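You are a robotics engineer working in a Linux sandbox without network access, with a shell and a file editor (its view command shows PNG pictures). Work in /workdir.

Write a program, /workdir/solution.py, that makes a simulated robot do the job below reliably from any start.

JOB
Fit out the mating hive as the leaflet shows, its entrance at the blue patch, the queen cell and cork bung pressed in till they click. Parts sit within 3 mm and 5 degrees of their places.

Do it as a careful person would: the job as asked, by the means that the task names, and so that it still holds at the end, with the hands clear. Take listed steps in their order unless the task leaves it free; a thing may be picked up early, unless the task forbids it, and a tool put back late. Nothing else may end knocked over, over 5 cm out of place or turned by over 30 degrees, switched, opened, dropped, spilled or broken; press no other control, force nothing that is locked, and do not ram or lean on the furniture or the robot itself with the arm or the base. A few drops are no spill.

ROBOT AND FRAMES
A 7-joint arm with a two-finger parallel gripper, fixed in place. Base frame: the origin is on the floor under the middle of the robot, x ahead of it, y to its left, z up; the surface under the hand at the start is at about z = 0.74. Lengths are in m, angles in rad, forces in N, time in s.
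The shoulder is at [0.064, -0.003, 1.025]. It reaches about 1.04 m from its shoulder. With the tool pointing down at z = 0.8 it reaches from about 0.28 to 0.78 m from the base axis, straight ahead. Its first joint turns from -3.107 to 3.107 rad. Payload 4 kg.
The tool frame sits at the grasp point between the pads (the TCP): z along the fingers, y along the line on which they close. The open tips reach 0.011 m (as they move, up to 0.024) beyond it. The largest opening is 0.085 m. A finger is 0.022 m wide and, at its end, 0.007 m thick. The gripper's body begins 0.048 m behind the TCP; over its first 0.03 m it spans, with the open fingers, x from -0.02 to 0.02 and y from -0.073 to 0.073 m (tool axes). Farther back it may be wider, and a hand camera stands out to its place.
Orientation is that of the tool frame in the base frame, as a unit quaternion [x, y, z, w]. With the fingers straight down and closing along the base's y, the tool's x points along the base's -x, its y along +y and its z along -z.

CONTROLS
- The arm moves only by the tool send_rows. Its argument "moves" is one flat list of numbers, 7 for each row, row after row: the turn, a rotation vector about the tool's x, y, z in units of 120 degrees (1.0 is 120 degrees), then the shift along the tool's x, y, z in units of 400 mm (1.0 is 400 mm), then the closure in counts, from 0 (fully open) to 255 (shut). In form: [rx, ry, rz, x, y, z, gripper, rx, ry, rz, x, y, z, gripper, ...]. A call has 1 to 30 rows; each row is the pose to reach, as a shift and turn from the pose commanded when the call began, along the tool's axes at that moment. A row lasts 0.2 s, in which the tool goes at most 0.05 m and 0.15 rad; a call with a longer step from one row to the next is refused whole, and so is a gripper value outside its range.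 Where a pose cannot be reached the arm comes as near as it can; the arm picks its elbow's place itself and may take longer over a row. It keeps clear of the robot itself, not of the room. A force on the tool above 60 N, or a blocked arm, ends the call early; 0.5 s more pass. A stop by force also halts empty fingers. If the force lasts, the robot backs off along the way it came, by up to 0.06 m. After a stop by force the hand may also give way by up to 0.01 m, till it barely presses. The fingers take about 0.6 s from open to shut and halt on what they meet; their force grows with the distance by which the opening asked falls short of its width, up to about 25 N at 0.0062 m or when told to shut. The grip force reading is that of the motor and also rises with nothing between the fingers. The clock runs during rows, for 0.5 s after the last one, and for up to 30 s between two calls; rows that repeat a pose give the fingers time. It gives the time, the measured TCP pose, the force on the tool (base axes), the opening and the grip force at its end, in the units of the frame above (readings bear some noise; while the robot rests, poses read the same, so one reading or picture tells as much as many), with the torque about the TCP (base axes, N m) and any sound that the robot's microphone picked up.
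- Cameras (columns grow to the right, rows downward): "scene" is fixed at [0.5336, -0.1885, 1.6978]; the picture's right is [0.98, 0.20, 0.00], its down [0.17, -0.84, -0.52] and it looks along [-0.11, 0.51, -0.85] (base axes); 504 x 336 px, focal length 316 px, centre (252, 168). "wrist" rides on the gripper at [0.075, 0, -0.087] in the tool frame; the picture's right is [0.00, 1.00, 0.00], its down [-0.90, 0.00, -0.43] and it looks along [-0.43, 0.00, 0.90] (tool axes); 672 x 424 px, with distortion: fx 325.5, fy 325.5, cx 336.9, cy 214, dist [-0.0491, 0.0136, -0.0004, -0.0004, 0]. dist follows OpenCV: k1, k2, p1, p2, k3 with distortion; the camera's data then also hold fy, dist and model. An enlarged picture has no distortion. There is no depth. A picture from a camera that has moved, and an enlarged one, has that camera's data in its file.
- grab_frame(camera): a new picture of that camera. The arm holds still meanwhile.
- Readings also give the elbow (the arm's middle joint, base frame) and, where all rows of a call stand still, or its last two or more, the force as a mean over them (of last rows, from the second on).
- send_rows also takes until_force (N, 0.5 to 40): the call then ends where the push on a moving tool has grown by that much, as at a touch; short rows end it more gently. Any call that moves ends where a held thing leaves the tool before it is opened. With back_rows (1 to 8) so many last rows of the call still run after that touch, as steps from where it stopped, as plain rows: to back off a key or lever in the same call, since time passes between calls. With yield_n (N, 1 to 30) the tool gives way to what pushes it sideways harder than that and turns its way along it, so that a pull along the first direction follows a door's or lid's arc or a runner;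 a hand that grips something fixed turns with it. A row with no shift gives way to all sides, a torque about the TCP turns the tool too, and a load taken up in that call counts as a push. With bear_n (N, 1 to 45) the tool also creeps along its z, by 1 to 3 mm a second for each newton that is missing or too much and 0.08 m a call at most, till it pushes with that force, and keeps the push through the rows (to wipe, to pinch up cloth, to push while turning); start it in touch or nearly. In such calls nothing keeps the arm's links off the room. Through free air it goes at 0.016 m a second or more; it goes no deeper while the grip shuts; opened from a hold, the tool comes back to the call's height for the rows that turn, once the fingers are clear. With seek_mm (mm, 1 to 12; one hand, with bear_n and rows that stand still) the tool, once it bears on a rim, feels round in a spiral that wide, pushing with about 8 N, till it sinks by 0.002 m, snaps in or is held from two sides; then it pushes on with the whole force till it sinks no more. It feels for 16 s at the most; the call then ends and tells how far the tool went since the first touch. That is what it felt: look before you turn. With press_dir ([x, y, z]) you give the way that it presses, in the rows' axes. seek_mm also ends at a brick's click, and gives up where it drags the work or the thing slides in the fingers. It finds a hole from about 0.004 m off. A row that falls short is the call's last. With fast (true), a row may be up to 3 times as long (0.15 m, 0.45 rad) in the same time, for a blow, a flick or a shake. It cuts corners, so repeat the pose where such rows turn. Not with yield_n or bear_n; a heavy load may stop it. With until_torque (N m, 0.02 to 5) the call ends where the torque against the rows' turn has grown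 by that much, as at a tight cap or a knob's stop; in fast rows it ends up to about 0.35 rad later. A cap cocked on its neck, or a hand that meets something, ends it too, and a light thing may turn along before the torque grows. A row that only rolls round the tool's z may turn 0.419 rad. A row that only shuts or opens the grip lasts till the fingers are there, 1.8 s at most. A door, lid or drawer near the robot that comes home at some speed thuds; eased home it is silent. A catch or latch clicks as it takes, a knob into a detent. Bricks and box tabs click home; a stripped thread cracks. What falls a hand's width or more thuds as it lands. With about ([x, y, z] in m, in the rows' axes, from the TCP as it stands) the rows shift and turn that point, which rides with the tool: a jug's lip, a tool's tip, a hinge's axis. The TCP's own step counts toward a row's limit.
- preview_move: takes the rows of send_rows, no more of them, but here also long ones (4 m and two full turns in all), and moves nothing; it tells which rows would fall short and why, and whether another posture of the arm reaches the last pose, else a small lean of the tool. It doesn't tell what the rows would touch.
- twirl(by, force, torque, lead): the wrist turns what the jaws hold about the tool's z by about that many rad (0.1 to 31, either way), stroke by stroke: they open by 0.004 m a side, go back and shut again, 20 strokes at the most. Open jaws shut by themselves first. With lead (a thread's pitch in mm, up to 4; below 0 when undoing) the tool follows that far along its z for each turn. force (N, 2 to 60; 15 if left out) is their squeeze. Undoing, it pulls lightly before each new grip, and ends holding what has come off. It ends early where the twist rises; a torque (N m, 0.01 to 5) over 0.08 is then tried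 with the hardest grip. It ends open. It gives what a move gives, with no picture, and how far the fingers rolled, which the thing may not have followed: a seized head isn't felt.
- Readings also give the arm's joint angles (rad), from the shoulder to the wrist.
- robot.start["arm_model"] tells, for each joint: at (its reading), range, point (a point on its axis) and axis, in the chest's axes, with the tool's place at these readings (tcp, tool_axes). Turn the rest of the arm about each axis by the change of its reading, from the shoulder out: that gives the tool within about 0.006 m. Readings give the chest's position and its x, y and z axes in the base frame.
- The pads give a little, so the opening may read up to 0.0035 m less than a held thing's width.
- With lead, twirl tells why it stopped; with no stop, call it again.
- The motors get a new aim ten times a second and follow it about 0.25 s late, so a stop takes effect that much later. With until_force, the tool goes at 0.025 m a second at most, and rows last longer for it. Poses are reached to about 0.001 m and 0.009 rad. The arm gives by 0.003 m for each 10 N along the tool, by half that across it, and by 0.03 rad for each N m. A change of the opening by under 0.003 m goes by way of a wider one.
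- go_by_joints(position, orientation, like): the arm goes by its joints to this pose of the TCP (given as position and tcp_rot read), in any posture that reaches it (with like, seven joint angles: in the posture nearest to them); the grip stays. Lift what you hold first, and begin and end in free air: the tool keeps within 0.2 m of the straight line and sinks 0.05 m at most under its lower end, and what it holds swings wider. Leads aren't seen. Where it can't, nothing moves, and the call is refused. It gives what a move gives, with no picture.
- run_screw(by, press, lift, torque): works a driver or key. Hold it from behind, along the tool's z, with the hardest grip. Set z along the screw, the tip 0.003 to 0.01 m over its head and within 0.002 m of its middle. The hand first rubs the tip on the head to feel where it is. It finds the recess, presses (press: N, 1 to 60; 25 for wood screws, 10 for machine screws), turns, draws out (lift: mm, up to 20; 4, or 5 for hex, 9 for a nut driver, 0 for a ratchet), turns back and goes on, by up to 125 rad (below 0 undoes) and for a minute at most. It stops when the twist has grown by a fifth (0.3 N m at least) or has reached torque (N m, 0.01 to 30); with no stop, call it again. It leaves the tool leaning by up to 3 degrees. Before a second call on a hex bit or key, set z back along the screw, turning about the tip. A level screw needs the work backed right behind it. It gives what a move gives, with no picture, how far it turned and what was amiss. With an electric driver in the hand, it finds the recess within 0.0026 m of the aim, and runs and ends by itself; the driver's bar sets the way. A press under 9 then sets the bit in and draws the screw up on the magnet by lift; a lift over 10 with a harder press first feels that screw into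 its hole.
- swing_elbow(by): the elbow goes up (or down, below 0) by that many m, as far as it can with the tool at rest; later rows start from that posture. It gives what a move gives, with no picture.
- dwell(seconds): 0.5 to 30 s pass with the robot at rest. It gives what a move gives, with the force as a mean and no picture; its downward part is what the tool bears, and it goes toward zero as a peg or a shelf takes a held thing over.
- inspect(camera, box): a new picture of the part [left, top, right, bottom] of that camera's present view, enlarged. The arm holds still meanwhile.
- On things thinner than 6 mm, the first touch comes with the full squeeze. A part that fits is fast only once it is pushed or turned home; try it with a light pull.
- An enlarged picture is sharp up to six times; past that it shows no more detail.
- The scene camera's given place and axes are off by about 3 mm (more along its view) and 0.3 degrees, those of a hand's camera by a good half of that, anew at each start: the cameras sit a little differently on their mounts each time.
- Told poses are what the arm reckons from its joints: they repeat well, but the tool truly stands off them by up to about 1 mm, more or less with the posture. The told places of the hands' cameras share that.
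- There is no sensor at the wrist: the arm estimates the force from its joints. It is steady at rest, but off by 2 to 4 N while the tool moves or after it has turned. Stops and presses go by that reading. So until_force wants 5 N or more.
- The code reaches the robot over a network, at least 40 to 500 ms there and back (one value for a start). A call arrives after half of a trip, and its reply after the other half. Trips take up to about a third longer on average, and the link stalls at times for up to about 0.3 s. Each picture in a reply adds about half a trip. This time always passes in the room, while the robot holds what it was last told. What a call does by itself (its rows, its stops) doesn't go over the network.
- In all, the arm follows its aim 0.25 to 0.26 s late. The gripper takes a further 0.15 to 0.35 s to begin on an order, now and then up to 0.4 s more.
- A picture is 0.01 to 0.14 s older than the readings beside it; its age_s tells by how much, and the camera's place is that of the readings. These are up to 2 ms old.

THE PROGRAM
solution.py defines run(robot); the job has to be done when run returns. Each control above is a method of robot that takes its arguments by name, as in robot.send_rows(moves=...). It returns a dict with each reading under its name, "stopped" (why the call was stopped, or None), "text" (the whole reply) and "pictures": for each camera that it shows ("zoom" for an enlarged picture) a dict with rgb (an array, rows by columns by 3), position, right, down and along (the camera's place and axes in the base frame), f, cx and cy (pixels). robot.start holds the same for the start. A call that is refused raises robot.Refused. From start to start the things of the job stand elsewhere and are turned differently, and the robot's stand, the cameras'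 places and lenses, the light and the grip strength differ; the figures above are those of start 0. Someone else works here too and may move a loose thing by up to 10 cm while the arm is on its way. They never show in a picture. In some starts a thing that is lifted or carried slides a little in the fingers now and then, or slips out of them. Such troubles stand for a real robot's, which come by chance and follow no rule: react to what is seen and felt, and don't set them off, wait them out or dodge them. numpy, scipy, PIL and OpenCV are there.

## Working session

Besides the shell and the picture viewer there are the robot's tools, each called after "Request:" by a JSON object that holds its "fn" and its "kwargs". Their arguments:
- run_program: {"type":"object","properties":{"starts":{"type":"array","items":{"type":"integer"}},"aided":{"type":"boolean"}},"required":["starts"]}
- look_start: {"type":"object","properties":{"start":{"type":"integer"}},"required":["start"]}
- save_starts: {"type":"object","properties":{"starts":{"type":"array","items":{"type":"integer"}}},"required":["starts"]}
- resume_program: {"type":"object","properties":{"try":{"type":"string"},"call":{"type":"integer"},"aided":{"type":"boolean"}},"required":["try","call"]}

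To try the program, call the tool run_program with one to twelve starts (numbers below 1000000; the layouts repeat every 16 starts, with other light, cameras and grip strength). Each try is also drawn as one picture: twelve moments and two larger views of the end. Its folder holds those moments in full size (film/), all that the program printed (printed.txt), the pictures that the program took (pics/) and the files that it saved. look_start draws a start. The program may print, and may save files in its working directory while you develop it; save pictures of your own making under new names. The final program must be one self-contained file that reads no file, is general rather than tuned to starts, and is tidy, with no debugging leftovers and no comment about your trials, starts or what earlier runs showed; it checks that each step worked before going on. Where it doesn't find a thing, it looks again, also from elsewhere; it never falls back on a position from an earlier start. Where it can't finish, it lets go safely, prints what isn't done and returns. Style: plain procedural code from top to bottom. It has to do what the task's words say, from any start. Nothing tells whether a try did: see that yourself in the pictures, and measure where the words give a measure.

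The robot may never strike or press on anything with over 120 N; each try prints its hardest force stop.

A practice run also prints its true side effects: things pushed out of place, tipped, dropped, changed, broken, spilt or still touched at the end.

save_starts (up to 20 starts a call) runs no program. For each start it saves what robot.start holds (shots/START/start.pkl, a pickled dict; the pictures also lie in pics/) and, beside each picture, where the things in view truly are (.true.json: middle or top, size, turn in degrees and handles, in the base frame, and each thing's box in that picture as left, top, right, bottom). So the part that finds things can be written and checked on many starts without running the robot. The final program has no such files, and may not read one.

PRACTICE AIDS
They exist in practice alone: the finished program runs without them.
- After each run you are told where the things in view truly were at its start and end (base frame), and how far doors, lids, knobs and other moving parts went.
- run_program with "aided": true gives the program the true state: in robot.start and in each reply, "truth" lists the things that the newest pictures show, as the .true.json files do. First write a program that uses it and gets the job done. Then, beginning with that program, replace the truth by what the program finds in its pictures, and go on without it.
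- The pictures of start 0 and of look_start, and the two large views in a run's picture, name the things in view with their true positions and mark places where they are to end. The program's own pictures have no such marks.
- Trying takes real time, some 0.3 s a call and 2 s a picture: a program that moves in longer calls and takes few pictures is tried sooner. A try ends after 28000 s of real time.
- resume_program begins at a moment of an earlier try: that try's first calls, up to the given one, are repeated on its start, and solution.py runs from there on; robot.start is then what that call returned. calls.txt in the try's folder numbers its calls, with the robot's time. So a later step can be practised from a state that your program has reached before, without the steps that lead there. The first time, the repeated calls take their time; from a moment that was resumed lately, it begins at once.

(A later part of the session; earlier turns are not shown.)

```bash
cd /workdir && cat dev/p4.py dev/p5.py
```

```text
# ---------------------------------------------------------------- finding things

SURE = 0.45


def coloured(name, rgb):
    """Which pixels have the thing's colour; burnt-out ones are paler and yellower."""
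    hue, saturation, value = np.moveaxis(cv2.cvtColor(rgb / 255, cv2.COLOR_RGB2HSV), -1, 0)
    (h0, h1), (s0, s1), (v0, v1) = COLOURS[kind_of(name)]
    burnt = value > 0.96
    return ((((hue - h0) % 360 <= h1 - h0 + 15 * burnt) | (saturation < 0.07)) & (saturation >= s0 - 0.5 * s0 * burnt)
            & (saturation <= s1) & (value >= v0) & (value <= v1 + 0.01))


def colour_share(name, pose, views):
    """How much of a thing has its colour in the views, and the most of it that one view shows."""
    points, hits, most = apply(pose, model_of(name)["filling"]), [], 0.0
    for view in views:
        pixels = project(view, points)[0]
        shown = in_frame(view, pixels)
        shown[shown] = ~hidden(view["camera"][:3, 3], points[shown], view["screens"] + screens_for(name))
        if shown.any():
            hits += list(coloured(name, sample(view["rgb"], pixels[None, shown]))[0])
            most = max(most, shown.mean())
    return float(np.mean(hits)) if hits else 0.0, most


def window_of(view, step, height):
    """The grid cells of a level plane that a view covers, as the first and the one past the last."""
    eye = view["camera"][:3, 3]
    rays = np.c_[(rectangle(0, 1, 0, 1, 0)[:, :2] * view["size"] - view["centre"]) / view["focal"], np.ones(4)]
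    rays = rays @ view["camera"][:3, :3].T
    ground = eye[:2] + (rays[:, :2] / np.maximum(-rays[:, 2:], 0.05)).clip(-1.1, 1.1) * max(eye[2] - height, 50)
    return np.floor(ground.min(0) / step).astype(int) - 2, np.ceil(ground.max(0) / step).astype(int) + 2


def plan_of(view, step, height, first, last):
    """The view laid flat on a level grid: its colours, what it sees, and its edges in eight directions and in any."""
    to_camera = inverse(view["camera"]) @ shift(*(first * step), height) @ np.diag([step, step, 1, 1])
    lens = np.array([[view["focal"], 0, view["centre"][0]], [0, view["focal"], view["centre"][1]], [0, 0, 1]])

    def flat(image):
        return cv2.warpPerspective(image, lens @ to_camera[:3, [0, 1, 3]], (last - first).tolist(),
                                   flags=cv2.INTER_LINEAR | cv2.WARP_INVERSE_MAP, borderMode=cv2.BORDER_REPLICATE)

    blind = np.pad(np.zeros(view["size"][::-1] - 6, np.uint8), 3, constant_values=1)
    for screen, pose, _ in view["screens"]:
        for piece in screen["solids"]:
            corners = project(view, apply(pose, piece["corners"]))[0].clip(-9999, 9999)
            cv2.fillConvexPoly(blind, cv2.convexHull(corners.astype(np.int32)), 1)
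    seen = flat(blind) == 0
    shrink = step * view["focal"] / max(view["camera"][2, 3] - height, 50)
    rgb = flat(cv2.GaussianBlur(view["rgb"], (0, 0), 0.3 * shrink))
    dx, dy = (cv2.Scharr(np.log(rgb + 25), -1, *order, scale=1 / 16) for order in ((1, 0), (0, 1)))
    even, odd = (dy * dy - dx * dx).sum(2), -2 * (dx * dy).sum(2)
    power = np.hypot(even, odd) + 1e-9
    strength = 100 * power / (power + 0.01) * seen
    matches = [((even * float(cos(45 * k)) + odd * float(sin(45 * k))) / power * 4 - 2.4).clip(0, 1) for k in range(8)] + [1]
    return rgb, seen, np.array([cv2.dilate((strength * match).astype(np.uint8), np.ones((2, 2))) for match in matches]) * seen


def mosaic(name, views, step, height, first, last):
    """The mean of the views' plans, from 0 to 100: nine maps of edges and one of the thing's colour."""
    total, count = np.full((10, *(last - first)[::-1]), 15, np.uint16), np.full((last - first)[::-1], 0.4, np.float32)
    for view in views:
        low, high = window_of(view, step, height)
        low, high = np.maximum(low, first), np.minimum(high, last)
        if (high > low).all():
            rgb, seen, edges = plan_of(view, step, height, low, high)
            here = (..., *(slice(a, b) for a, b in zip((low - first)[::-1], (high - first)[::-1])))
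            total[:9][here] += edges
            total[9][here] += (coloured(name, rgb) & seen) * np.uint16(100)
            count[here] += seen
    return np.array([(layer / count).astype(np.uint8) for layer in total])


def guesses(name, rest, views, near, reach, count):
    """The likeliest poses of a thing within reach of a point, given how it rests: its tilt and height."""
    shape = model_of(name)
    rest = shift(*-apply(rest, shape["middle"])[:2]) @ rest
    points, ways = apply(rest, shape["dots"][0]), shape["dots"][1] @ rest[:3, :3].T
    keep = (abs(ways[:, 2]) < 0.95) & ~hidden(apply(rest, shape["middle"]) + 400 * UP, points, [(shape, rest, -0.4)])
    if name in ("body", "tub"):
        keep &= points[:, 2] > points[:, 2].max() - 2
    chosen = np.flatnonzero(keep)[np.linspace(0, keep.sum() - 1, min(keep.sum(), 60)).astype(int)]
    points, ways, filling = points[chosen], ways[chosen], apply(rest, shape["filling"][:30])
    top, radius = points[:, 2].max(), length(np.r_[points, filling][:, :2]).max()
    step = 1.5 if radius < 30 else 2.0 if radius < 100 else 4.0 if radius < 200 else 6.0
    levels = np.round(top - 3 * step * np.round((top - points[:, 2]) / (3 * step)))
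    depths = [min(levels[levels > z - 2], default=levels.max()) for z in filling[:, 2]]
    halo = circle(radius + 16, 0, count=24 if name == "cell" else 0)
    first, last = ((near[:2] - reach) // step).astype(int), ((near[:2] + reach) // step).astype(int) + 2
    border = int((radius + 16) / step) + 2
    maps = {z: mosaic(name, views, step, z, first - border, last + border) for z in set(levels)}
    columns, rows = last - first
    best, best_yaw, glow = np.zeros((3, rows, columns), np.float32)
    for x, y, _ in np.rint(halo / step).astype(int) + border:
        glow += maps[levels.min()][9, y:y + rows, x:x + columns]
    for yaw in np.linspace(0, 360, 4 * int(radius / step * 0.8 + 1), endpoint=False):
        edges, tint = np.zeros((2, rows, columns), np.uint16)
        sectors = np.rint((np.degrees(np.arctan2(ways[:, 1], ways[:, 0])) + yaw) / 22.5).astype(int) % 8
        sectors[abs(ways[:, 2]) > 0.3] = 8
        for (x, y, _), z, sector in zip(np.ceil(apply(turn(z=yaw), points) / step).astype(int) + border, levels, sectors):
            edges += maps[z][sector, y:y + rows, x:x + columns]
        for (x, y, _), z in zip(np.rint(apply(turn(z=yaw), filling) / step).astype(int) + border, depths):
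            tint += maps[z][9, y:y + rows, x:x + columns]
        score = edges * (tint - glow)
        best_yaw[score > best] = yaw
        np.maximum(best, score, out=best)
    found = []
    for _ in range(count):
        row, column = np.unravel_index(best.argmax(), best.shape)
        found.append((best[row, column] / (1e4 * len(points) * len(filling)),
                      shift(*(step * (first + (column, row)))) @ turn(z=best_yaw[row, column]) @ rest))
        cv2.circle(best, (int(column), int(row)), 6, 0, -1)
    return found


def rail_at_feeder(pose, views):
    """Whether the body's unbroken pale rail lies at its feeder end, and the gaps for the frames at the other."""
    spots = apply(pose, [(x * end, 59 * side, 96.5) for end in (1, -1) for side in (1, -1) for x in (66, 99, 82.5)])
    votes = 0.0
    for view in views:
        pixels = project(view, spots)[0]
        shown = in_frame(view, pixels) & ~hidden(view["camera"][:3, 3], spots, view["screens"] + screens_for("body"))
        pale = np.log(sample(view["rgb"], pixels[None])[0, :, 2] + 10).reshape(4, 3)
        votes += ((pale @ (0.5, 0.5, -1) + 0.5).clip(-0.5, 0.5) * shown.reshape(4, 3).all(1)) @ (1, 1, -1, -1)
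    return votes >= 0


def weigh(name, pose, views, spread, pivot=None):
    """Fit a thing in the views that show it best.  Gives a score from 0 to 1, and the pose."""
    merits = [colour_share(name, pose, [view])[1] * view["focal"] / length(view["camera"][:3, 3] - middle_of(name, pose))
              for view in views]
    views = [views[k] for k in np.argsort(merits)[-3:] if merits[k] > 0.3 * max(merits)]
    pose, support, _ = fit(name, pose, views, spread, pivot)
    share, shown = colour_share(name, pose, views)
    if name == "body" and not rail_at_feeder(pose, views):
        support *= 0.6
    return support * min(1.0, share / (0.4 if name == "cell" else 0.65)) * min(1.0, shown / 0.3), pose


def on_table(point):
    """How far a point lies inside the part of the table that is known to bear things."""
    return -(state["table"] @ np.r_[point[:2], 1]).max()


def search(name, rests, views, near, reach):
    """Poses of a thing in the views with their scores, the likeliest first."""
    size, lean = model_of(name)["size"], 2.0 if name == "excluder" else 0.3
    slack, found = 2.5 + size / 100, []
    spread = (slack, slack, 0.5, lean, lean, np.degrees(2 * slack / size))
    rough = [guesses(name, rest, views, near, reach, 5) for rest in rests]
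    for likeness, pose in [guess for group in rough for guess in group if guess[0] > 0.6 * group[0][0]]:
        middle = shift(*(middle_of(name, pose) if name == "floor" else pose[:3, 3]))
        trials = [middle @ turn(z=yaw) @ inverse(middle) @ pose for yaw in ((0, 180) if name in ONE_WAY_ROUND else (0,))]
        score, pose = best_first(weigh(name, trial, views, spread) for trial in trials)[0]
        if all(length(middle_of(name, pose) - middle_of(name, place)) > 15 for twin, place in state["places"].items()
               if twin != name and kind_of(twin) == kind_of(name)):
            found.append((likeness * score * (1.0 if on_table(middle_of(name, pose)) > -60 else 0.6), score, pose))
    return [(score, pose) for _, score, pose in best_first(found)]


def relocate(name, pose, view, reach):
    """Where a view shows a thing that was at a pose and may have been moved since, with a score."""
    lean = 2.0 if name == "excluder" else 0.6
    found = [weigh(name, pose, [view], (1.2, 1.2, 0.7, lean, lean, 1.2))]
    found += [(score - 0.04, place) for score, place in [weigh(name, pose, [view], (3, 3, 1, lean, lean, 3))]]
    score, nearby = best_first(found)[0]
    if score < 0.75:
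        found += [(score - 0.1, place) for score, place in search(name, [pose], [view], middle_of(name, pose), reach)
                  if length(middle_of(name, place) - middle_of(name, nearby)) > 3]
    return best_first(found)[0]


def best_first(items):
    return sorted(items, key=lambda item: -item[0])


def rests_of(name):
    """The ways in which a thing may rest on the table or in its holder."""
    attitudes = [turn(y=tilt) for tilt in ((0, 90, 180) if name in ROUND else (0,))]
    holder = {"gate": 5, "cell": 3, "combs": 8, "frame": 8, "excluder": 8}.get(kind_of(name))
    rests = [resting(name, attitude, TABLE) for attitude in attitudes if name in ROUND or not holder]
    return rests + ([shift(z=TABLE + holder)] if holder else [])


def look_over(point, distance, direction=UP):
    pose = viewpoint(point, distance, direction)
    return pose is not None and travel(pose, 85)


def confirm(name, rests, candidates):
    """Look closely at the candidates till one of them proves to be the thing, and note its place."""
    tried = []
    for _, pose in candidates:
        middle = middle_of(name, pose)
        if len(tried) == 4 or any(length(middle - other) < 15 for other in tried):
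            continue
        tried.append(middle)
        side = pose[:3, 1] * np.sign(pose[:3, 1] @ (SHOULDER - middle)) if name == "gate" else 0
        if look_over(middle, 260 + model_of(name)["size"] / 3, UP + 0.45 * side):
            found = best_first(search(name, rests, [snap(corners_of(name, pose), 25)], middle, 20))
            dbg('confirm', name, [(round(s, 2), brief(p)) for s, p in found[:2]])
            if found and found[0][0] > SURE:
                state["places"][name] = found[0][1]
                return True
    return False


def hunt(name, near, reach):
    """Search for a thing round a point, from more and more places."""
    state["places"].pop(name, None)
    views, rests = [], rests_of(name)
    for k, offset in enumerate([np.zeros(3), *circle(0.7 * reach, 0, count=6)[[0, 2, 4, 1, 3, 5]]]):
        if look_over(np.r_[near[:2], TABLE] + offset, 420):
            views.append(snap())
            if k % 2 == 0 and confirm(name, rests, search(name, rests, views, near, reach)):
                return True
    return False


def find_floor():
    """Sweep the camera round the robot till it sees the floor board, and gauge the camera on it."""
    bearing = polar(state["aim"])[0]
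    for swing in (0, -35, 35, -70, 70, -105, 105):
        spot = from_polar((np.clip(bearing + swing, -150, 150), 480, TABLE, 0, 0, 0))[:3, 3]
        if look_over(spot, 520):
            rests = [shift(z=TABLE + FLOOR_HEIGHT)]
            candidates = [found for found in search("floor", rests, [snap()], spot, 450) if found[0] > 0.3]
            if confirm("floor", rests, candidates[:2]):
                return True
    return False


def find_leaflet(views=()):
    """Find the leaflet behind the hive by its blank margin in the scene picture; views from the hand refine that."""
    view, places = view_of(state["robot"].grab_frame(camera="scene")["pictures"]["scene"]), state["places"]
    rims = [apply(SHEET, np.concatenate([np.linspace(a, b, 12)[1:-1] for a, b in outline(centred(210 + more, 148.5 + more, 0))]))
            for more in (-9, 12)]
    spots = np.array([(x, y, -FLOOR_HEIGHT) for x in range(-250, 301, 7) for y in range(150, 451, 7)])
    found = []
    for yaw in range(-45, 46, 3):
        inner, outer = (np.log(20 + sample(view["rgb"], project(view, apply(places["floor"], points))[0]))
                        for points in (apply(turn(z=yaw), rim) + spots[:, None] for rim in rims))
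        paper = np.median(inner, axis=1, keepdims=True)
        scores = (length(outer - paper).clip(0, 0.4) - length(inner - paper).clip(0, 0.4)).mean(1) / 0.4
        if "leaflet" in places:
            scores += 0.1 * (length(apply(places["floor"], spots) - places["leaflet"][:3, 3]) < 30)
        found += [(scores[k], places["floor"] @ shift(*spots[k]) @ turn(z=yaw)) for k in np.argsort(scores)[-8:]]
    found = best_first(found)[:8]
    dbg('leaflet', round(float(found[0][0]), 2), brief(inverse(places["floor"]) @ found[0][1]))
    if "leaflet" not in places or length(found[0][1][:3, 3] - places["leaflet"][:3, 3]) >= 30:
        places["leaflet"] = max((fit("leaflet", pose, [view, *views], (10, 10, 0.5, 0.1, 0.1, 2)) for _, pose in found),
                                key=lambda result: result[1])[0]
        dbg('LEAFLET', brief(inverse(places["floor"]) @ places["leaflet"]))


def survey():
    """Look over the whole table and note where everything is."""
    middle = state["places"]["floor"][:3, 3] * (1, 1, 0) + TABLE * UP
    around = shift(*middle) @ turn(z=heading(middle - SHOULDER) - 90)
    views = [snap(corners_of("pads", state["tool"]), 3), snap(corners_of("floor", state["places"]["floor"]))]
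    for x, y in ((130, -150), (430, -130), (300, 80), (-220, 150), (-480, 130), (-430, -130), (-130, -150)):
        if look_over(apply(around, (x, y, 0)), 470):
            views.append(snap())
    state["mount"], state["places"]["floor"] = solve_mount(views, state["places"]["floor"])
    dbg('mount', brief(inverse(MOUNT) @ state["mount"]), brief(state["places"]["floor"]))
    views = [dict(view, camera=view["tool"] @ state["mount"]) for view in views[2:]]
    find_leaflet(views)
    for name in ("body", "roof", "crown", "combs", "tub", "fondant", "gate", "grille", "bung", "cell", "block"):
        if name == "bung":
            state["table"] = ConvexHull(np.concatenate(
                [corners_of(thing, pose)[:, :2] for thing, pose in state["places"].items() if thing != "robot"])).equations
        if name == "block" and "cell" in state["places"] and corners_of("cell", state["places"]["cell"])[:, 2].min() > TABLE + 2:
            continue
        candidates = search(name, rests_of(name), views, middle, 650)
        if not confirm(name, rests_of(name), candidates[:1 if name == "block" else None]) and name != "block":
            hunt(name, middle, 600)
    if "combs" in state["places"]:
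        combs = state["places"].pop("combs")
        for name, place in RACK.items():
            state["places"][name], state["places"]["rack of " + name] = combs @ place, combs @ shift(*place[:3, 3])
    if "gate" in state["places"]:
        state["places"]["stand"] = state["places"]["gate"]


# ---------------------------------------------------------------- choosing a grasp

# For each part: what it sits on, its place there, and how high above that place it first meets its guides.
SEATS = {"grille": ("floor", shift(-35, 0, -6), 7), "body": ("floor", shift(), 11),
         "gate": ("body", shift(-35, -71.4, 0), 25), "excluder": ("body", shift(57.8), 97),
         "tub": ("body", shift(91.3), 100), "fondant": ("tub", shift(z=3), 97),
         **{f"frame {k + 1}": ("body", shift(33 * k - 99, 0, 18), 12) for k in range(5)},
         "crown": ("body", shift(z=94), 7), "cell": ("crown", shift(-49.5, 0, -12), 24),
         "bung": ("crown", shift(91, 0, 6), 6), "roof": ("crown", shift(z=-2), 28)}
ONE_WAY_ROUND = ("floor", "combs", "body", "crown")
ROUND = ("bung", "cell")
# Where a part is pinched: a frame along whose y the fingers close, the width between them, half the breadth of the
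# faces that they press, and how far down and up these faces the pads may go.
ACROSS = turn(z=90)
PINCHES = {"grille": [(shift(), 8, 20, 5.5, None)], "gate": [(ACROSS, 44, 3.3, 31, 20)],
           "excluder": [(ACROSS, 4, 54, 74, 22)], "tub": [(ACROSS, 50, 53, 79, 20)],
           "fondant": [(ACROSS, 36, 45, 66, 20)], "frame": [(ACROSS, 18, 61, 68, None)],
           "crown": [(shift(10) @ ACROSS, 20, 20, 13.5, None)], "roof": [(shift(), 20, 20, 43.5, None)],
           "bung": [(shift(), 34, 17, 7.5, 18.5)],
           "cell": [(shift(), 24, 12, 25.3, 36.7), (shift(), 24, 16, 25.3, 36.7), (shift(), 14, 14, None, 23),
                    (shift(z=19) @ turn(x=90), 38, 12, -9, None), (shift(z=19) @ turn(x=-90), 38, 12, -9, None)]}
AMPLE = 2.0


def pinch(spot, tilt, width, cost=0.0):
    """A grasp in a part's frame, with the middle of the finger tips at the spot."""
    return {"pose": spot @ DOWN @ turn(y=tilt) @ shift(z=-tip_reach(width)), "width": width, "cost": cost}


def grasps_for(name):
    tilts = [side * tilt for tilt in (8, 16, 24, 32, 40, 48, 56, 75, 90, 105, 124, 132, 140, 160) for side in (1, -1)] + [0, 180]
    if name == "body":
        spots = [(x, y, 0, 12, abs(x) / 5) for x in (0, -33, 30, -66, -90, 90) for y in (-62, 62)]
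        spots += [(x, y, 90, 11, 12 + abs(y) / 4) for x in (-124.5, 124.5) for y in (0, -25, 25)]
        return [pinch(shift(x, y, 70 + 11 * abs(sin(tilt))) @ turn(z=yaw + flip), tilt, width, cost)
                for x, y, yaw, width, cost in spots for flip in (0, 180) for tilt in tilts if abs(tilt) <= 40]
    grasps = []
    for rank, (site, width, half, low, high) in enumerate(PINCHES[kind_of(name)]):
        for tilt in [tilt for tilt in tilts if (low if abs(tilt) <= 90 else high)]:
            aside = np.sign(tilt) * min(half - 1.2 - 11 * abs(cos(tilt)), (20 - half) * sin(tilt) ** 2)
            height = low + 11 * abs(sin(tilt)) if abs(tilt) <= 90 else high - 11 * abs(sin(tilt))
            grasps += [pinch(site @ turn(z=flip) @ shift(aside, 0, height), tilt, width, 12 * rank)
                       for flip in ((0, 180) if name in ONE_WAY_ROUND else (0,))]
    return grasps


def spins_of(name):
    """The turns that leave a part as it is."""
    return [turn(z=yaw) for yaw in range(0, 360, 360 if name in ONE_WAY_ROUND else 10 if name in ROUND else 180)]


def seat_of(name):
    base, place, _ = SEATS[name]
    return state["places"][base] @ place


def hand_room(tool, opening, name, enough=6.0):
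    """How much room the hand has at a pose and on its way straight down to it."""
    skin = apply(tool, hand_model(opening)["skin"])
    if skin[:, 2].min() < TABLE - 1 or skin[hand_model(opening)["skin"][:, 2] < -10, 2].min() < TABLE + 6:
        return -9.0
    return clearance(np.concatenate([skin, skin + 12 * UP, skin[::3] + 60 * UP]), (name,), enough)


def strain(tool, rise):
    """How awkward a pose and the one above it are for the arm; endless out of reach."""
    lean = angle_between(tool[:3, 2], -UP)
    joints = posture(tool) if lean < 62 else None
    if joints is None or posture(shift(z=rise) @ tool) is None:
        return np.inf
    roll = max(abs(joints[6]), abs(joints[4] + joints[6]))
    return (0.6 * lean + 0.02 * roll + 0.2 * max(0.0, roll - 140) + max(0.0, roll - 180)
            + 0.3 * max(0.0, 40 - joints[3]) + 0.3 * max(0.0, joints[5] - 100))


def taking_cost(name, tool, width):
    """What it costs to get the fingers round a part, how wide they should open, and the room that they have."""
    room, spare = max((min(hand_room(tool, width + spare, name), spare / 2), spare) for spare in (14, 9, 5, 3))
    cost = 0.7 * (6 - room) ** 2 + 60 * max(0.0, AMPLE - room) if room > 0.3 else np.inf
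    return cost, {"opening": min(85, width + spare), "room": room}


def putting_cost(name, tool, width):
    """What it costs to let a part go, and how far above its place that must be for the fingers to fit."""
    for height in range(34 if name in ("tub", "fondant") else 12 if kind_of(name) == "frame" else 1):
        if hand_room(shift(z=height) @ tool, width + 4, name, 1.0) > 0.4:
            return 3.0 * height, {"height": height}
    return np.inf, {}


def cheapest(name, grasp, poses, rise, cost_at, limit):
    """The best of a part's poses for a grasp: its cost, the pose, and the details that cost_at gives."""
    best = limit, None, None
    for effort, k in sorted((strain(pose @ grasp["pose"], rise), k) for k, pose in enumerate(poses)):
        if effort >= best[0]:
            break
        cost, detail = cost_at(name, poses[k] @ grasp["pose"], grasp["width"])
        cost += sum(60 for failed in state["failures"] if pose_gap(failed, poses[k] @ grasp["pose"]) < 25)
        if effort + cost < best[0]:
            best = effort + cost, poses[k], detail
    return best


def plan_move(name, targets, rise):
    """The best way to take a part from where it is to one of the targets, or None."""
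    pose, best = state["places"][name], {"cost": 1000}
    if name in ROUND and abs(pose[2, 2]) < 0.9:
        pose = pose @ turn(z=heading(pose[2, :2]))
    sources = [pose @ spin for spin in spins_of(name)]
    for grasp in sorted(grasps_for(name), key=lambda grasp: grasp["cost"] + 30 * (pose @ grasp["pose"])[2, 2]):
        limit = best["cost"] - grasp["cost"]
        if min(strain(target @ grasp["pose"], rise) for target in targets) >= limit:
            continue
        taking, source, at_source = cheapest(name, grasp, sources, 45, taking_cost, limit)
        putting, target, at_target = cheapest(name, grasp, targets, rise, putting_cost, limit - taking)
        if target is not None:
            best = dict(grasp, cost=grasp["cost"] + taking + putting, name=name, source=source, target=target,
                        **at_source, **at_target)
    return best if "target" in best else None


def bench_poses(name, attitudes):
    """Poses of a part on the freest patches of the table; a lying part lies across the arm's reach."""
    spots = [from_polar((bearing, radius, TABLE + 8, 0, 0, 0))[:3, 3]
             for bearing in np.arange(-150, 150, 2.5) for radius in range(360, 661, 25)]
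    radius = model_of(name)["size"] / 2
    rooms = [(min(clearance([spot], enough=radius + 90), 1.5 * on_table(spot)), spot) for spot in spots if on_table(spot) > 30]
    chosen = []
    for _, spot in best_first((room - 0.05 * abs(length(spot - SHOULDER) - 580), spot) for room, spot in rooms):
        if len(chosen) < 2 and all(length(spot - other) > 100 for other in chosen):
            chosen.append(spot)
    poses = [shift(*spot[:2]) @ turn(z=yaw) @ resting(name, attitude, TABLE)
             for spot in chosen for yaw in range(0, 360, 20) for attitude in attitudes]
    return [pose for pose in poses if clearance(apply(pose, skin_of(name)), (name,)) > 8
            and -0.5 < pose[:2, 2] @ unit((pose[:3, 3] - SHOULDER)[:2]) < 0.2]


def plan_aside(name, attitudes=None):
    """A move to a free patch of the table."""
    targets = bench_poses(name, attitudes or [state["places"][name]])
    return plan_move(name, targets, 45) if targets else None


def ample(plan):
    return plan is not None and plan["room"] >= AMPLE


def plan_onward(name):
    """A move into the part's seat or, failing that, to a pose from which it gets there more easily."""
    plans = [plan_move(name, [seat_of(name) @ spin for spin in spins_of(name)], SEATS[name][2] + 30)]
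    plans[0] = plans[0] and dict(plans[0], seated=True)
    upward = state["places"][name][2, 2]
    for attitudes, useful in (([np.eye(4)], name != "gate" and upward > -0.7), ([turn(y=90), turn(y=-90)], upward < -0.5),
                              (None, upward < 0.7)):
        if useful and not ample(plans[-1]):
            plans.append(plan_aside(name, attitudes))
    return plans[-1] if ample(plans[-1]) else next((plan for plan in plans if plan), None)


def plan_if(name, changes):
    """The move that a part would get if other things stood elsewhere, or nowhere (None)."""
    places = state["places"]
    state["places"] = {other: pose for other, pose in {**places, **changes}.items() if pose is not None}
    plan = plan_onward(name)
    state["places"] = places
    return plan


def plan_for(name):
    """The next move toward seating a part.  That may be to put a thing aside that is in the way."""
    places = state["places"]
    if name == "body":
        for small in ROUND:
            built = {other: None for other in list(SEATS)[:list(SEATS).index(small)]}
            built.update(body=seat_of("body"), crown=seat_of("body") @ SEATS["crown"][1])
            if small in places and small not in state["set aside"] and not ample(plan_if(small, built)):
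                aside = plan_aside(small)
                if ample(aside):
                    return aside
    plan = plan_onward(name)
    others = [other for other in SEATS if other in places and other not in (name, *RACK, "gate", *state["done"], *state["set aside"])]
    for other in sorted(others, key=lambda other: model_of(other)["size"]) if not ample(plan) else ():
        if length(apply(places[other], skin_of(other)) - middle_of(name, places[name])).min() < 200:
            aside = plan_aside(other) if ample(plan_if(name, {other: None})) else None
            if ample(aside) or aside and not plan:
                return aside
    return plan
```

```bash
cd /workdir && cat dev/p6.py dev/hooks.py dev/e9.py
```

```text
# ---------------------------------------------------------------- taking and putting

def above(pose, height):
    """The pose lifted by a height, or by as much of it as the arm reaches."""
    while height > 0 and posture(shift(z=height) @ pose) is None:
        height -= 5
    return shift(z=max(height, 0)) @ pose


def home_in(goal, heights, way=UP, point=(0, 0, 0)):
    """Near a pose in steps, and learn on the way how far the arm keeps a point of the tool off its aim there."""
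    for height in heights:
        lag = apply(state["aim"], point) - apply(state["tool"], point)
        state["lag"] = 0.6 * state["lag"] + 0.4 * lag.clip(-1.2, 1.2)
        stopped = move(shift(*(state["lag"] + height * way)) @ goal, stride=12.0, rest=1, until_force=10)
        if stopped:
            return stopped
    return None


def feel_round():
    """Bear lightly on a rim and feel round till the held part sinks in."""
    send([state["aim"]] * 2, bear_n=8, seek_mm=3, press_dir=(-state["aim"][2, :3]).tolist())
    state["aim"] = state["tool"]


def holding(plan):
    return abs(state["opening"] - plan["width"]) < min(3.5, plan["width"] / 2)


def find_again(name, pose):
    """Look for a part round where it was last known to be, then all over the table."""
    dbg('FIND AGAIN', name, brief(pose))
    return hunt(name, middle_of(name, pose), 170) or hunt(name, state["places"]["floor"][:3, 3], 600)


def all_in_place():
    """Tell whether the loose parts near the hand are where they were, and find those again that are not."""
    view, places, calm = snap(), state["places"], True
    for name, pose in [(name, places[name]) for name in SEATS if name in places and name not in state["done"]]:
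        near = length(apply(pose, skin_of(name))[:, :2] - view["tool"][:2, 3]).min() < 170
        if near and colour_share(name, pose, [view])[1] > 0.5:
            score, seen = relocate(name, pose, view, 120)
            dbg('  wide', name, round(score, 2), round(length(middle_of(name, seen) - middle_of(name, pose)), 1))
            if score < 0.3 or length(middle_of(name, seen) - middle_of(name, pose)) > 6:
                calm &= find_again(name, pose) and length(middle_of(name, places[name]) - middle_of(name, pose)) < 4
    return calm


def take(plan):
    """Pick a part up, and tell whether the fingers hold it."""
    name, pose = plan["name"], plan["source"]
    goal = pose @ plan["pose"]
    tips = apply(goal, hand_model(plan["opening"])["skin"])[:, 2].min()
    over = corners_of(name, pose)[:, 2].max() - tips
    if not (travel(above(goal, max(over + 60, TABLE + 130 - tips)), 85) and all_in_place()):
        return False
    grip(plan["opening"])
    if not travel(shift(z=over + 14) @ goal):
        state["failures"].append(goal)
        return False
    score, seen = relocate(name, pose, snap(corners_of(name, pose), 20), 60)
    dbg(' seen', name, brief(inverse(pose) @ seen), round(score, 2), 'joints', np.degrees(state["joints"]).round())
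    if score < SURE or length(middle_of(name, seen) - middle_of(name, pose)) > 5:
        move(above(goal, over + 100))
        if find_again(name, pose) and length(middle_of(name, state["places"][name]) - middle_of(name, pose)) < 4:
            state["failures"].append(goal)
        return False
    state["places"][name], goal = seen, seen @ plan["pose"]
    stopped = home_in(goal, [over + 8, over + 4]) or feel(shift(*state["lag"]) @ goal)
    dbg(' down', stopped, brief(inverse(goal) @ state["tool"]), state["force"])
    if not stopped or pose_gap(goal, state["tool"]) < 3:
        grip(plan["width"] - 3.5 if name == "cell" and plan["width"] > 30 else 0)
        dbg(' shut', state["opening"], state["reply"]["grip_force"], brief(inverse(goal) @ state["tool"]), state["force"])
        if holding(plan):
            state["held"] = (name, inverse(plan["pose"]))
            del state["places"][name]
            way = seen[:3, 2] if seen[2, 2] > 0.99 else UP
            stopped = feel(shift(*(35 * way)) @ state["aim"], force=25, stride=5)
            dbg(' lifted', stopped, state["opening"], state["force"])
            return True
        grip(plan["opening"])
    state["failures"].append(goal)
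    move(above(goal, over + 30))
    return False


def look_in_hand(view):
    """Measure how the part lies in the fingers; it may have slid down or swung there."""
    name, in_hand = state["held"]
    pose, tool = view["tool"] @ in_hand, view["tool"]
    pivot, found = shift(*apply(tool, (0, 0, 15))) @ turn(z=heading(tool[:3, 1]) - 90), []
    slides = [shift(z=-down) for down in (0, 3, 6, 9, 13)]
    swings = [shift(z=-down) @ slip for down in (1, 6) for k in range(-18, 19, 6) for slip in (turn(y=k), shift(k))]
    for slips, spread, doubt in ((slides, (0.8, 0.3, 1.5, 1, 1.2, 0.5), 0.0), (swings, (2, 0.3, 3, 1, 3, 0.5), 0.12)):
        if not found or best_first(found)[0][0] < 0.62:
            for slip in slips:
                seen, score, _ = fit(name, pivot @ slip @ inverse(pivot) @ pose, [view], spread, pivot)
                found.append((score - doubt + 0.003 * slip[2, 3], seen))
    score, seen = best_first(found)[0]
    dbg(' in hand', name, brief(inverse(pose) @ seen), round(score, 2), len(found))
    if score > 0.8 * SURE:
        state["held"] = (name, inverse(tool) @ seen)
    return score


def look_at_work(name):
    """Measure the held part and its seat in one picture."""
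    base = "body" if name == "fondant" else SEATS[name][0]
    view = snap(np.concatenate([corners_of(name, state["tool"] @ state["held"][1]), corners_of(name, seat_of(name))]), 25)
    look_in_hand(view)
    view["screens"].append((model_of(name), view["tool"] @ state["held"][1], 1.0))
    pose, support, _ = fit(base, state["places"][base], [view], (1, 1, 0.3, 0.05, 0.05, 0.3))
    dbg(' base', base, brief(inverse(state["places"][base]) @ pose), round(support, 2), 'joints', np.degrees(state["joints"]).round())
    if support > SURE and name not in ("crown", "roof"):
        change = pose @ inverse(state["places"][base])
        for part in ("floor", *state["done"]):
            state["places"][part] = change @ state["places"][part]


def let_go(plan):
    """Open the fingers a little, note where the part is left, and draw the hand away."""
    name, in_hand = state["held"]
    move(shift(z=state["tool"][2, 3] - state["aim"][2, 3]) @ state["aim"])
    state["held"], state["places"][name] = None, state["tool"] @ in_hand
    grip(plan["width"] + (10 if hand_room(state["tool"], plan["width"] + 10, name) > 2 else 4))
    feel(shift(z=25) @ state["aim"], force=12, stride=5)
    move(above(state["aim"], 35))


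def insert(plan):
    """Carry the held part to its seat and ease it in.  Tells whether it went in, and leaves the fingers shut."""
    name, entry = plan["name"], SEATS[plan["name"]][2]
    way_round, hangs = inverse(seat_of(name)) @ plan["target"], kind_of(name) == "frame"

    def tool_at(x=0.0, y=0.0, z=0.0):
        return seat_of(name) @ shift(x, y, z) @ way_round @ inverse(state["held"][1])

    def is_in(height):
        slack = 8.0 if name in ("gate", "excluder", "tub", "fondant") else 2.5
        return state["tool"][2, 3] < tool_at(z=height + slack)[2, 3] or name in ROUND and state["clicked"]

    for attempt, (x, y) in enumerate(((0, 0), (0, 0), (0, 1.2), (0, -1.2), (1.2, 0), (-1.2, 0))):
        for off_wall, height in ((-8, 115), (-8, entry + 14)) if name == "gate" else ((0, entry + 18),):
            if not (holding(plan) and travel(tool_at(0, off_wall, height))):
                return False
            look_at_work(name)
        height = putting_cost(name, tool_at(), plan["width"])[1].get("height", plan["height"])
        leading = apply(inverse(tool_at()) @ seat_of(name), (0, 0, 70 if hangs else 0))
        state["clicked"] = False
        stopped = not holding(plan) or home_in(tool_at(x, y), entry + np.array([10, 7, 4.5, 2.5]), point=leading)
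        for z, stride in ((max(entry - 8, height), 1.5), (height + 3, 4.0), (height or -12, 1.0)):
            if not stopped and tool_at(z=z)[2, 3] < state["aim"][2, 3]:
                stopped = feel(shift(*state["lag"]) @ tool_at(x, y, z), stride=stride)
        dbg(' inserted', str(stopped)[:50], height, brief(inverse(tool_at()) @ state["tool"]), state["force"], state["clicked"])
        if not holding(plan):
            return False
        if not is_in(height) or hangs and stopped:
            look_in_hand(snap(corners_of(name, state["tool"] @ state["held"][1]), 25))
        if not is_in(height) and (not hangs or attempt > 3):
            feel_round()
            dbg(' felt round', brief(inverse(tool_at()) @ state["tool"]), state["force"], state["clicked"])
        if is_in(height) and not (hangs and stopped and height > 6 and attempt < 4):
            return holding(plan)
        feel(shift(z=tool_at(z=entry + 14)[2, 3] - state["aim"][2, 3]) @ state["aim"], force=25)
    return False


def set_down(plan):
    """Carry the held part to its patch of the table and lower it till it rests there."""
    name = plan["name"]
    if not (holding(plan) and travel(shift(z=20) @ plan["target"] @ inverse(state["held"][1]))):
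        return False
    look_in_hand(snap(corners_of(name, state["tool"] @ state["held"][1]), 25))
    goal = plan["target"] @ inverse(state["held"][1])
    if not feel(shift(z=4) @ goal):
        feel(shift(z=-4) @ goal, force=6, stride=1)
    dbg(' set down', brief(inverse(goal) @ state["tool"]), state["force"])
    return holding(plan)


def sits_right(name):
    """Check in pictures, from a second side if need be, that the part sits in its seat."""
    seat, views = seat_of(name), []
    middle, front = middle_of(name, seat), -state["places"]["floor"][:3, 1]
    grip(85)
    for direction in (None, UP + 0.5 * front):
        if direction is None or look_over(middle, 250 + model_of(name)["size"] / 3, direction):
            views.append(snap(corners_of(name, seat), 20))
            spread = np.array([1, 1, 1, 0.5, 0.1 if kind_of(name) == "frame" else 0.5, 0.5])
            found = [(support - doubt, pose) for slack, doubt in ((1.5, 0), (5, 0.06))
                     for pose, support, _ in [fit(name, seat, views, slack * spread)]]
            support, pose = best_first(found)[0]
            share = colour_share(name, pose, views)
            dbg('SEATED', name, brief(inverse(seat) @ pose), [round(float(s), 2) for s, _ in found], share)
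            if (support > SURE and length(middle_of(name, pose) - middle) < 3
                    and length(rotation_of(inverse(seat) @ pose)) < 4):
                state["places"][name] = blend(seat, pose, 0.5)
                return True
    return False


def press_home(name):
    """Press on a plug with the shut fingers till it clicks."""
    plan = cheapest(name, pinch(shift(z=model_of(name)["high"][2]), 0, 0), [seat_of(name) @ spin for spin in spins_of(name)],
                    30, putting_cost, np.inf)
    goal = plan[1] @ pinch(shift(z=model_of(name)["high"][2]), 0, 0)["pose"]
    if travel(shift(z=25) @ goal, 0):
        feel(shift(z=-15) @ goal, force=30, stride=2)
        move(above(goal, 60))


def install(name):
    """Get a part into its seat, and tell whether it sits there."""
    places = state["places"]
    state["failures"] = []
    find_leaflet()
    for _ in range(12):
        if name not in places and not hunt(name, places["floor"][:3, 3], 600):
            return False
        plan = plan_for(name)
        dbg('PLAN', name, plan and {k: (brief(v) if np.ndim(v) else v) for k, v in plan.items()})
        if plan is None:
            return False
        if not take(plan):
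            continue
        part = plan["name"]
        if insert(plan) if plan.get("seated") else set_down(plan):
            let_go(plan)
            if not plan.get("seated"):
                state["set aside"] += [part] if part != name else []
                find_again(part, places[part])
                continue
            if sits_right(name):
                if name in ROUND and not state["clicked"]:
                    press_home(name)
                return True
            find_again(part, places[part])
        elif holding(plan):
            if not set_down(dict(plan, target=plan["source"])) and holding(plan):
                feel(shift(z=-200) @ state["aim"])
            let_go(plan)
            find_again(part, places[part])
        else:
            pose, state["held"] = state["tool"] @ state["held"][1], None
            dbg('LOST', part, brief(pose), 'hive', brief(inverse(places["floor"]) @ pose), 'from', brief(inverse(plan["source"]) @ pose))
            move(above(state["aim"], 60))
            find_again(part, pose)
    return False


def run(robot):
    state.clear()
    state.update({"robot": robot, "held": None, "mount": MOUNT, "lag": np.zeros(3), "done": [], "set aside": [],
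                  "places": {"robot": shift(*SHOULDER[:2], TABLE)}, "table": np.zeros((1, 3))})
    take_readings(robot.start)
    state.update(aim=state["tool"], closure=255 * max(0.0, 1 - state["opening"] / 85),
                 lens=view_of(robot.start["pictures"]["wrist"]))
    move(shift(z=max(0, 1100 - state["aim"][2, 3])) @ state["aim"], 45)
    go_by_joints(from_polar((polar(state["aim"])[0], 430, 1130, 0, 0, 0)))
    if find_floor():
        survey()
        for name in SEATS:
            if not install(name):
                break
            state["done"].append(name)
    move(above(state["aim"], 80))
    missing = [name for name in SEATS if name not in state["done"]]
    print("Not fitted: " + ", ".join(missing) if missing else "The hive is fitted out.")


# ---- development hooks
import pickle, builtins, traceback
LOG = []
TRUTH = {}
class Spy:
    def __init__(s, robot): s.r = robot; s.start = robot.start; s.Refused = robot.Refused; s.n = 0; s.last = None
    def __getattr__(s, k):
        def call(**kw):
            s.n += 1
            r = getattr(s.r, k)(**kw); s.last = r
            if 'clock' in r: TRUTH['clock'] = r['clock']
            if r.get('truth'): TRUTH['now'] = r['truth']
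            extra = [l for l in r['text'].split('\n') if l.split(':')[0] not in ('clock','position','tcp_rot','wrist_force','torque','opening','grip_force','joint angles','elbow','chest position','chest axes',"joints allow a turn about the tool's z of")]
            extra = [l for l in extra if 'as much as was asked' not in l and 'mean' not in l[:40]]
            if extra and k not in ('inspect', 'grab_frame'): dbg('   >>', k, extra)
            return r
        return call
def dbg(*a):
    with open('dev.txt', 'a') as f: builtins.print('[%s %.0fs p%d]' % (getattr(state.get('robot'), 'n', ''), TRUTH.get('clock', 0), len(LOG) - 1), *a, file=f)
def print(*a):
    dbg('PRINT', *a); builtins.print(*a)
_snap = snap
def snap(*a, **k):
    v = _snap(*a, **k); r = state['robot'].last
    import sys
    LOG.append(dict(new=1, n=state['robot'].n, picture=dict(r['pictures']['zoom'], rgb=None, jpg=cv2.imencode('.jpg', r['pictures']['zoom']['rgb'], [cv2.IMWRITE_JPEG_QUALITY, 98, cv2.IMWRITE_JPEG_SAMPLING_FACTOR, cv2.IMWRITE_JPEG_SAMPLING_FACTOR_444])[1]), clock=TRUTH.get('clock'), truth=r.get('truth'), tool=v['tool'], mount=state['mount'], opening=state['opening'],
                    places=dict(state['places']), held=state['held'], by=sys._getframe(1).f_code.co_name, fits=[]))
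    v['id'] = len(LOG) - 1
    return v
_fit = fit
def fit(name, pose, views, spread, pivot=None, screens=None):
    out = _fit(name, pose, views, spread, pivot, screens)
    if LOG: LOG[-1]['fits'].append(dict(name=name, start=pose, views=[v.get('id') for v in views], spread=spread, pivot=pivot, pose=out[0], support=out[1]))
    return out
def brief(T): return '%s %s' % (np.round(T[:3, 3], 1), np.round(rotation_of(T), 2))
_run = run
def run(robot):
    np.set_printoptions(suppress=True, precision=2, linewidth=200)
    try: _run(Spy(robot))
    except Exception: builtins.print(traceback.format_exc())
    finally:
        import resource; u = resource.getrusage(0); dbg('USAGE', u.ru_maxrss // 1024, 'MB', round(u.ru_utime), 's cpu')
        pickle.dump(dict(log=LOG, start=dict(robot.start), places=state.get('places'), mount=state.get('mount')), open('log.pkl', 'wb'))
DROP = {}
_send = send
def send(poses, **options):
    if DROP.get('armed') and state["held"] and len(poses) > 10 and not options:
        DROP['armed'] = False
        k = int(DROP['rng'].integers(6, max(7, min(len(poses) - 4, 27))))
        moves = []
        for i, pose in enumerate(poses[:k + 3]):
            step = inverse(state["aim"]) @ pose
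            moves += [*(rotation_of(step) / 120), *(step[:3, 3] / 400), state["closure"] if i < k else max(0, 255 * (1 - (state["opening"] + 5) / 85))]
        take_readings(state["robot"].send_rows(moves=[float(v) for v in moves]))
        state["aim"] = poses[:k + 3][-1] if not state["reply"]["stopped"] else state["tool"]
        dbg('INDUCED', k, len(poses))
        grip(0)
        return "lost"
    return _send(poses, **options)
def stereo(point):
    views = []
    if look_over(point, 400):
        centre = state["aim"]; axes = (centre @ state["mount"])[:3, :2]
        for step in ((0, 0), (1, 0), (0, 1), (-1, 0), (0, -1)):
            move(shift(*(30 * axes @ step)) @ centre, rest=1)
            views.append(snap())
    return views
TN={'hive body':'body','floor grille':'grille','feeder tub':'tub','comb frame':'frame','fondant block':'fondant','entrance gate':'gate','crown board':'crown','hive roof':'roof','queen excluder':'excluder','queen cell':'cell','cork bung':'bung'}
def oblique(name, c):
    for az in (0, 120):
        if look_over(c, 260 + model_of(name)["size"] / 3, UP + 0.5 * apply(turn(z=az - 60), unit((SHOULDER - c) * (1, 1, 0)))):
            snap(c[None], model_of(name)["size"] / 2 + 25)
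def drop(name):
    state["failures"] = []
    for _ in range(3):
        plan = plan_onward(name) if name in state["places"] else None
        if plan and take(plan): break
    else: return
    DROP['armed'] = True
    if insert(plan) if plan.get("seated") else set_down(plan):
        let_go(plan); DROP['armed'] = False
        return
    pose, state["held"] = state["tool"] @ state["held"][1], None
    move(above(state["aim"], 60))
    m = middle_of(name, pose); first = len(LOG)
    stereo(np.r_[m[:2], TABLE + 20])
    ts = [t for e in LOG[first:] for t in e['truth'] or [] if TN.get(t['name']) == kind_of(name)
          and all(length(np.array(t['centre']) * 1000 - middle_of(o, p)) > 12 for o, p in state["places"].items() if kind_of(o) == kind_of(name))
          and all(length(np.array(t['centre']) * 1000 - c) > 12 for c in DROP['old'])]
    if ts:
        t = min(ts, key=lambda t: length(np.array(t['centre']) * 1000 - m)); c = np.array(t['centre']) * 1000
        DROP['old'].append(c)
        dbg('DROPPED', name, first, 'at', apply(inverse(state["places"]["floor"]), m).round(), 'rests', apply(inverse(state["places"]["floor"]), c).round(), 'tilt', t['tilt'], 'yaw', round(wrap(t['yaw'] - heading(state["places"]["floor"][:3, 0]))))
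        LOG[first]['drop'] = dict(name=name, pose=pose, truth=t)
        oblique(name, c)
        state["places"]["block %d" % first] = shift(*c)
    else: dbg('DROPPED', name, first, 'unseen')
def run(robot):
    state.clear()
    state.update({"robot": robot, "held": None, "mount": MOUNT, "lag": np.zeros(3), "done": [], "set aside": [],
                  "places": {"robot": shift(*SHOULDER[:2], TABLE)}, "table": np.zeros((1, 3))})
    take_readings(robot.start)
    DROP.update(rng=np.random.default_rng(int(robot.start["pictures"]["wrist"]["rgb"].sum())), old=[])
    state.update(aim=state["tool"], closure=0, lens=view_of(robot.start["pictures"]["wrist"]))
    move(shift(z=max(0, 1100 - state["aim"][2, 3])) @ state["aim"], 45)
    go_by_joints(from_polar((polar(state["aim"])[0], 430, 1130, 0, 0, 0)))
    find_floor(); survey()
    seq = ["body,-gate,excluder,tub,fondant,-frame 1,-frame 3,-frame 5,-crown",
           "body,excluder,-tub,-fondant,-frame 2,-frame 4",
           "body,-gate,-excluder,-tub,-frame 1,crown,-cell,-bung,-roof",
           "body,-excluder,tub,-fondant,frame 1,-frame 2,-crown,-cell",
           "-grille,-body"][DROP['rng'].choice(5, p=[.25, .2, .25, .15, .15])]
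    dbg('SEQ', seq)
    for name in seq.split(','):
        if name[0] == '-':
            state["places"].setdefault("body", seat_of("body"))
            fake = [b for b in ("tub", "crown") if SEATS[name[1:]][0] == b and b not in state["done"]]
            for b in fake: state["places"][b] = seat_of(b)
            drop(name[1:])
            for b in fake: del state["places"][b]
        elif install(name): state["done"].append(name)
        else: dbg('FAILED', name); break
def find_again(name, pose):
    return hunt(name, middle_of(name, pose), 170)
```

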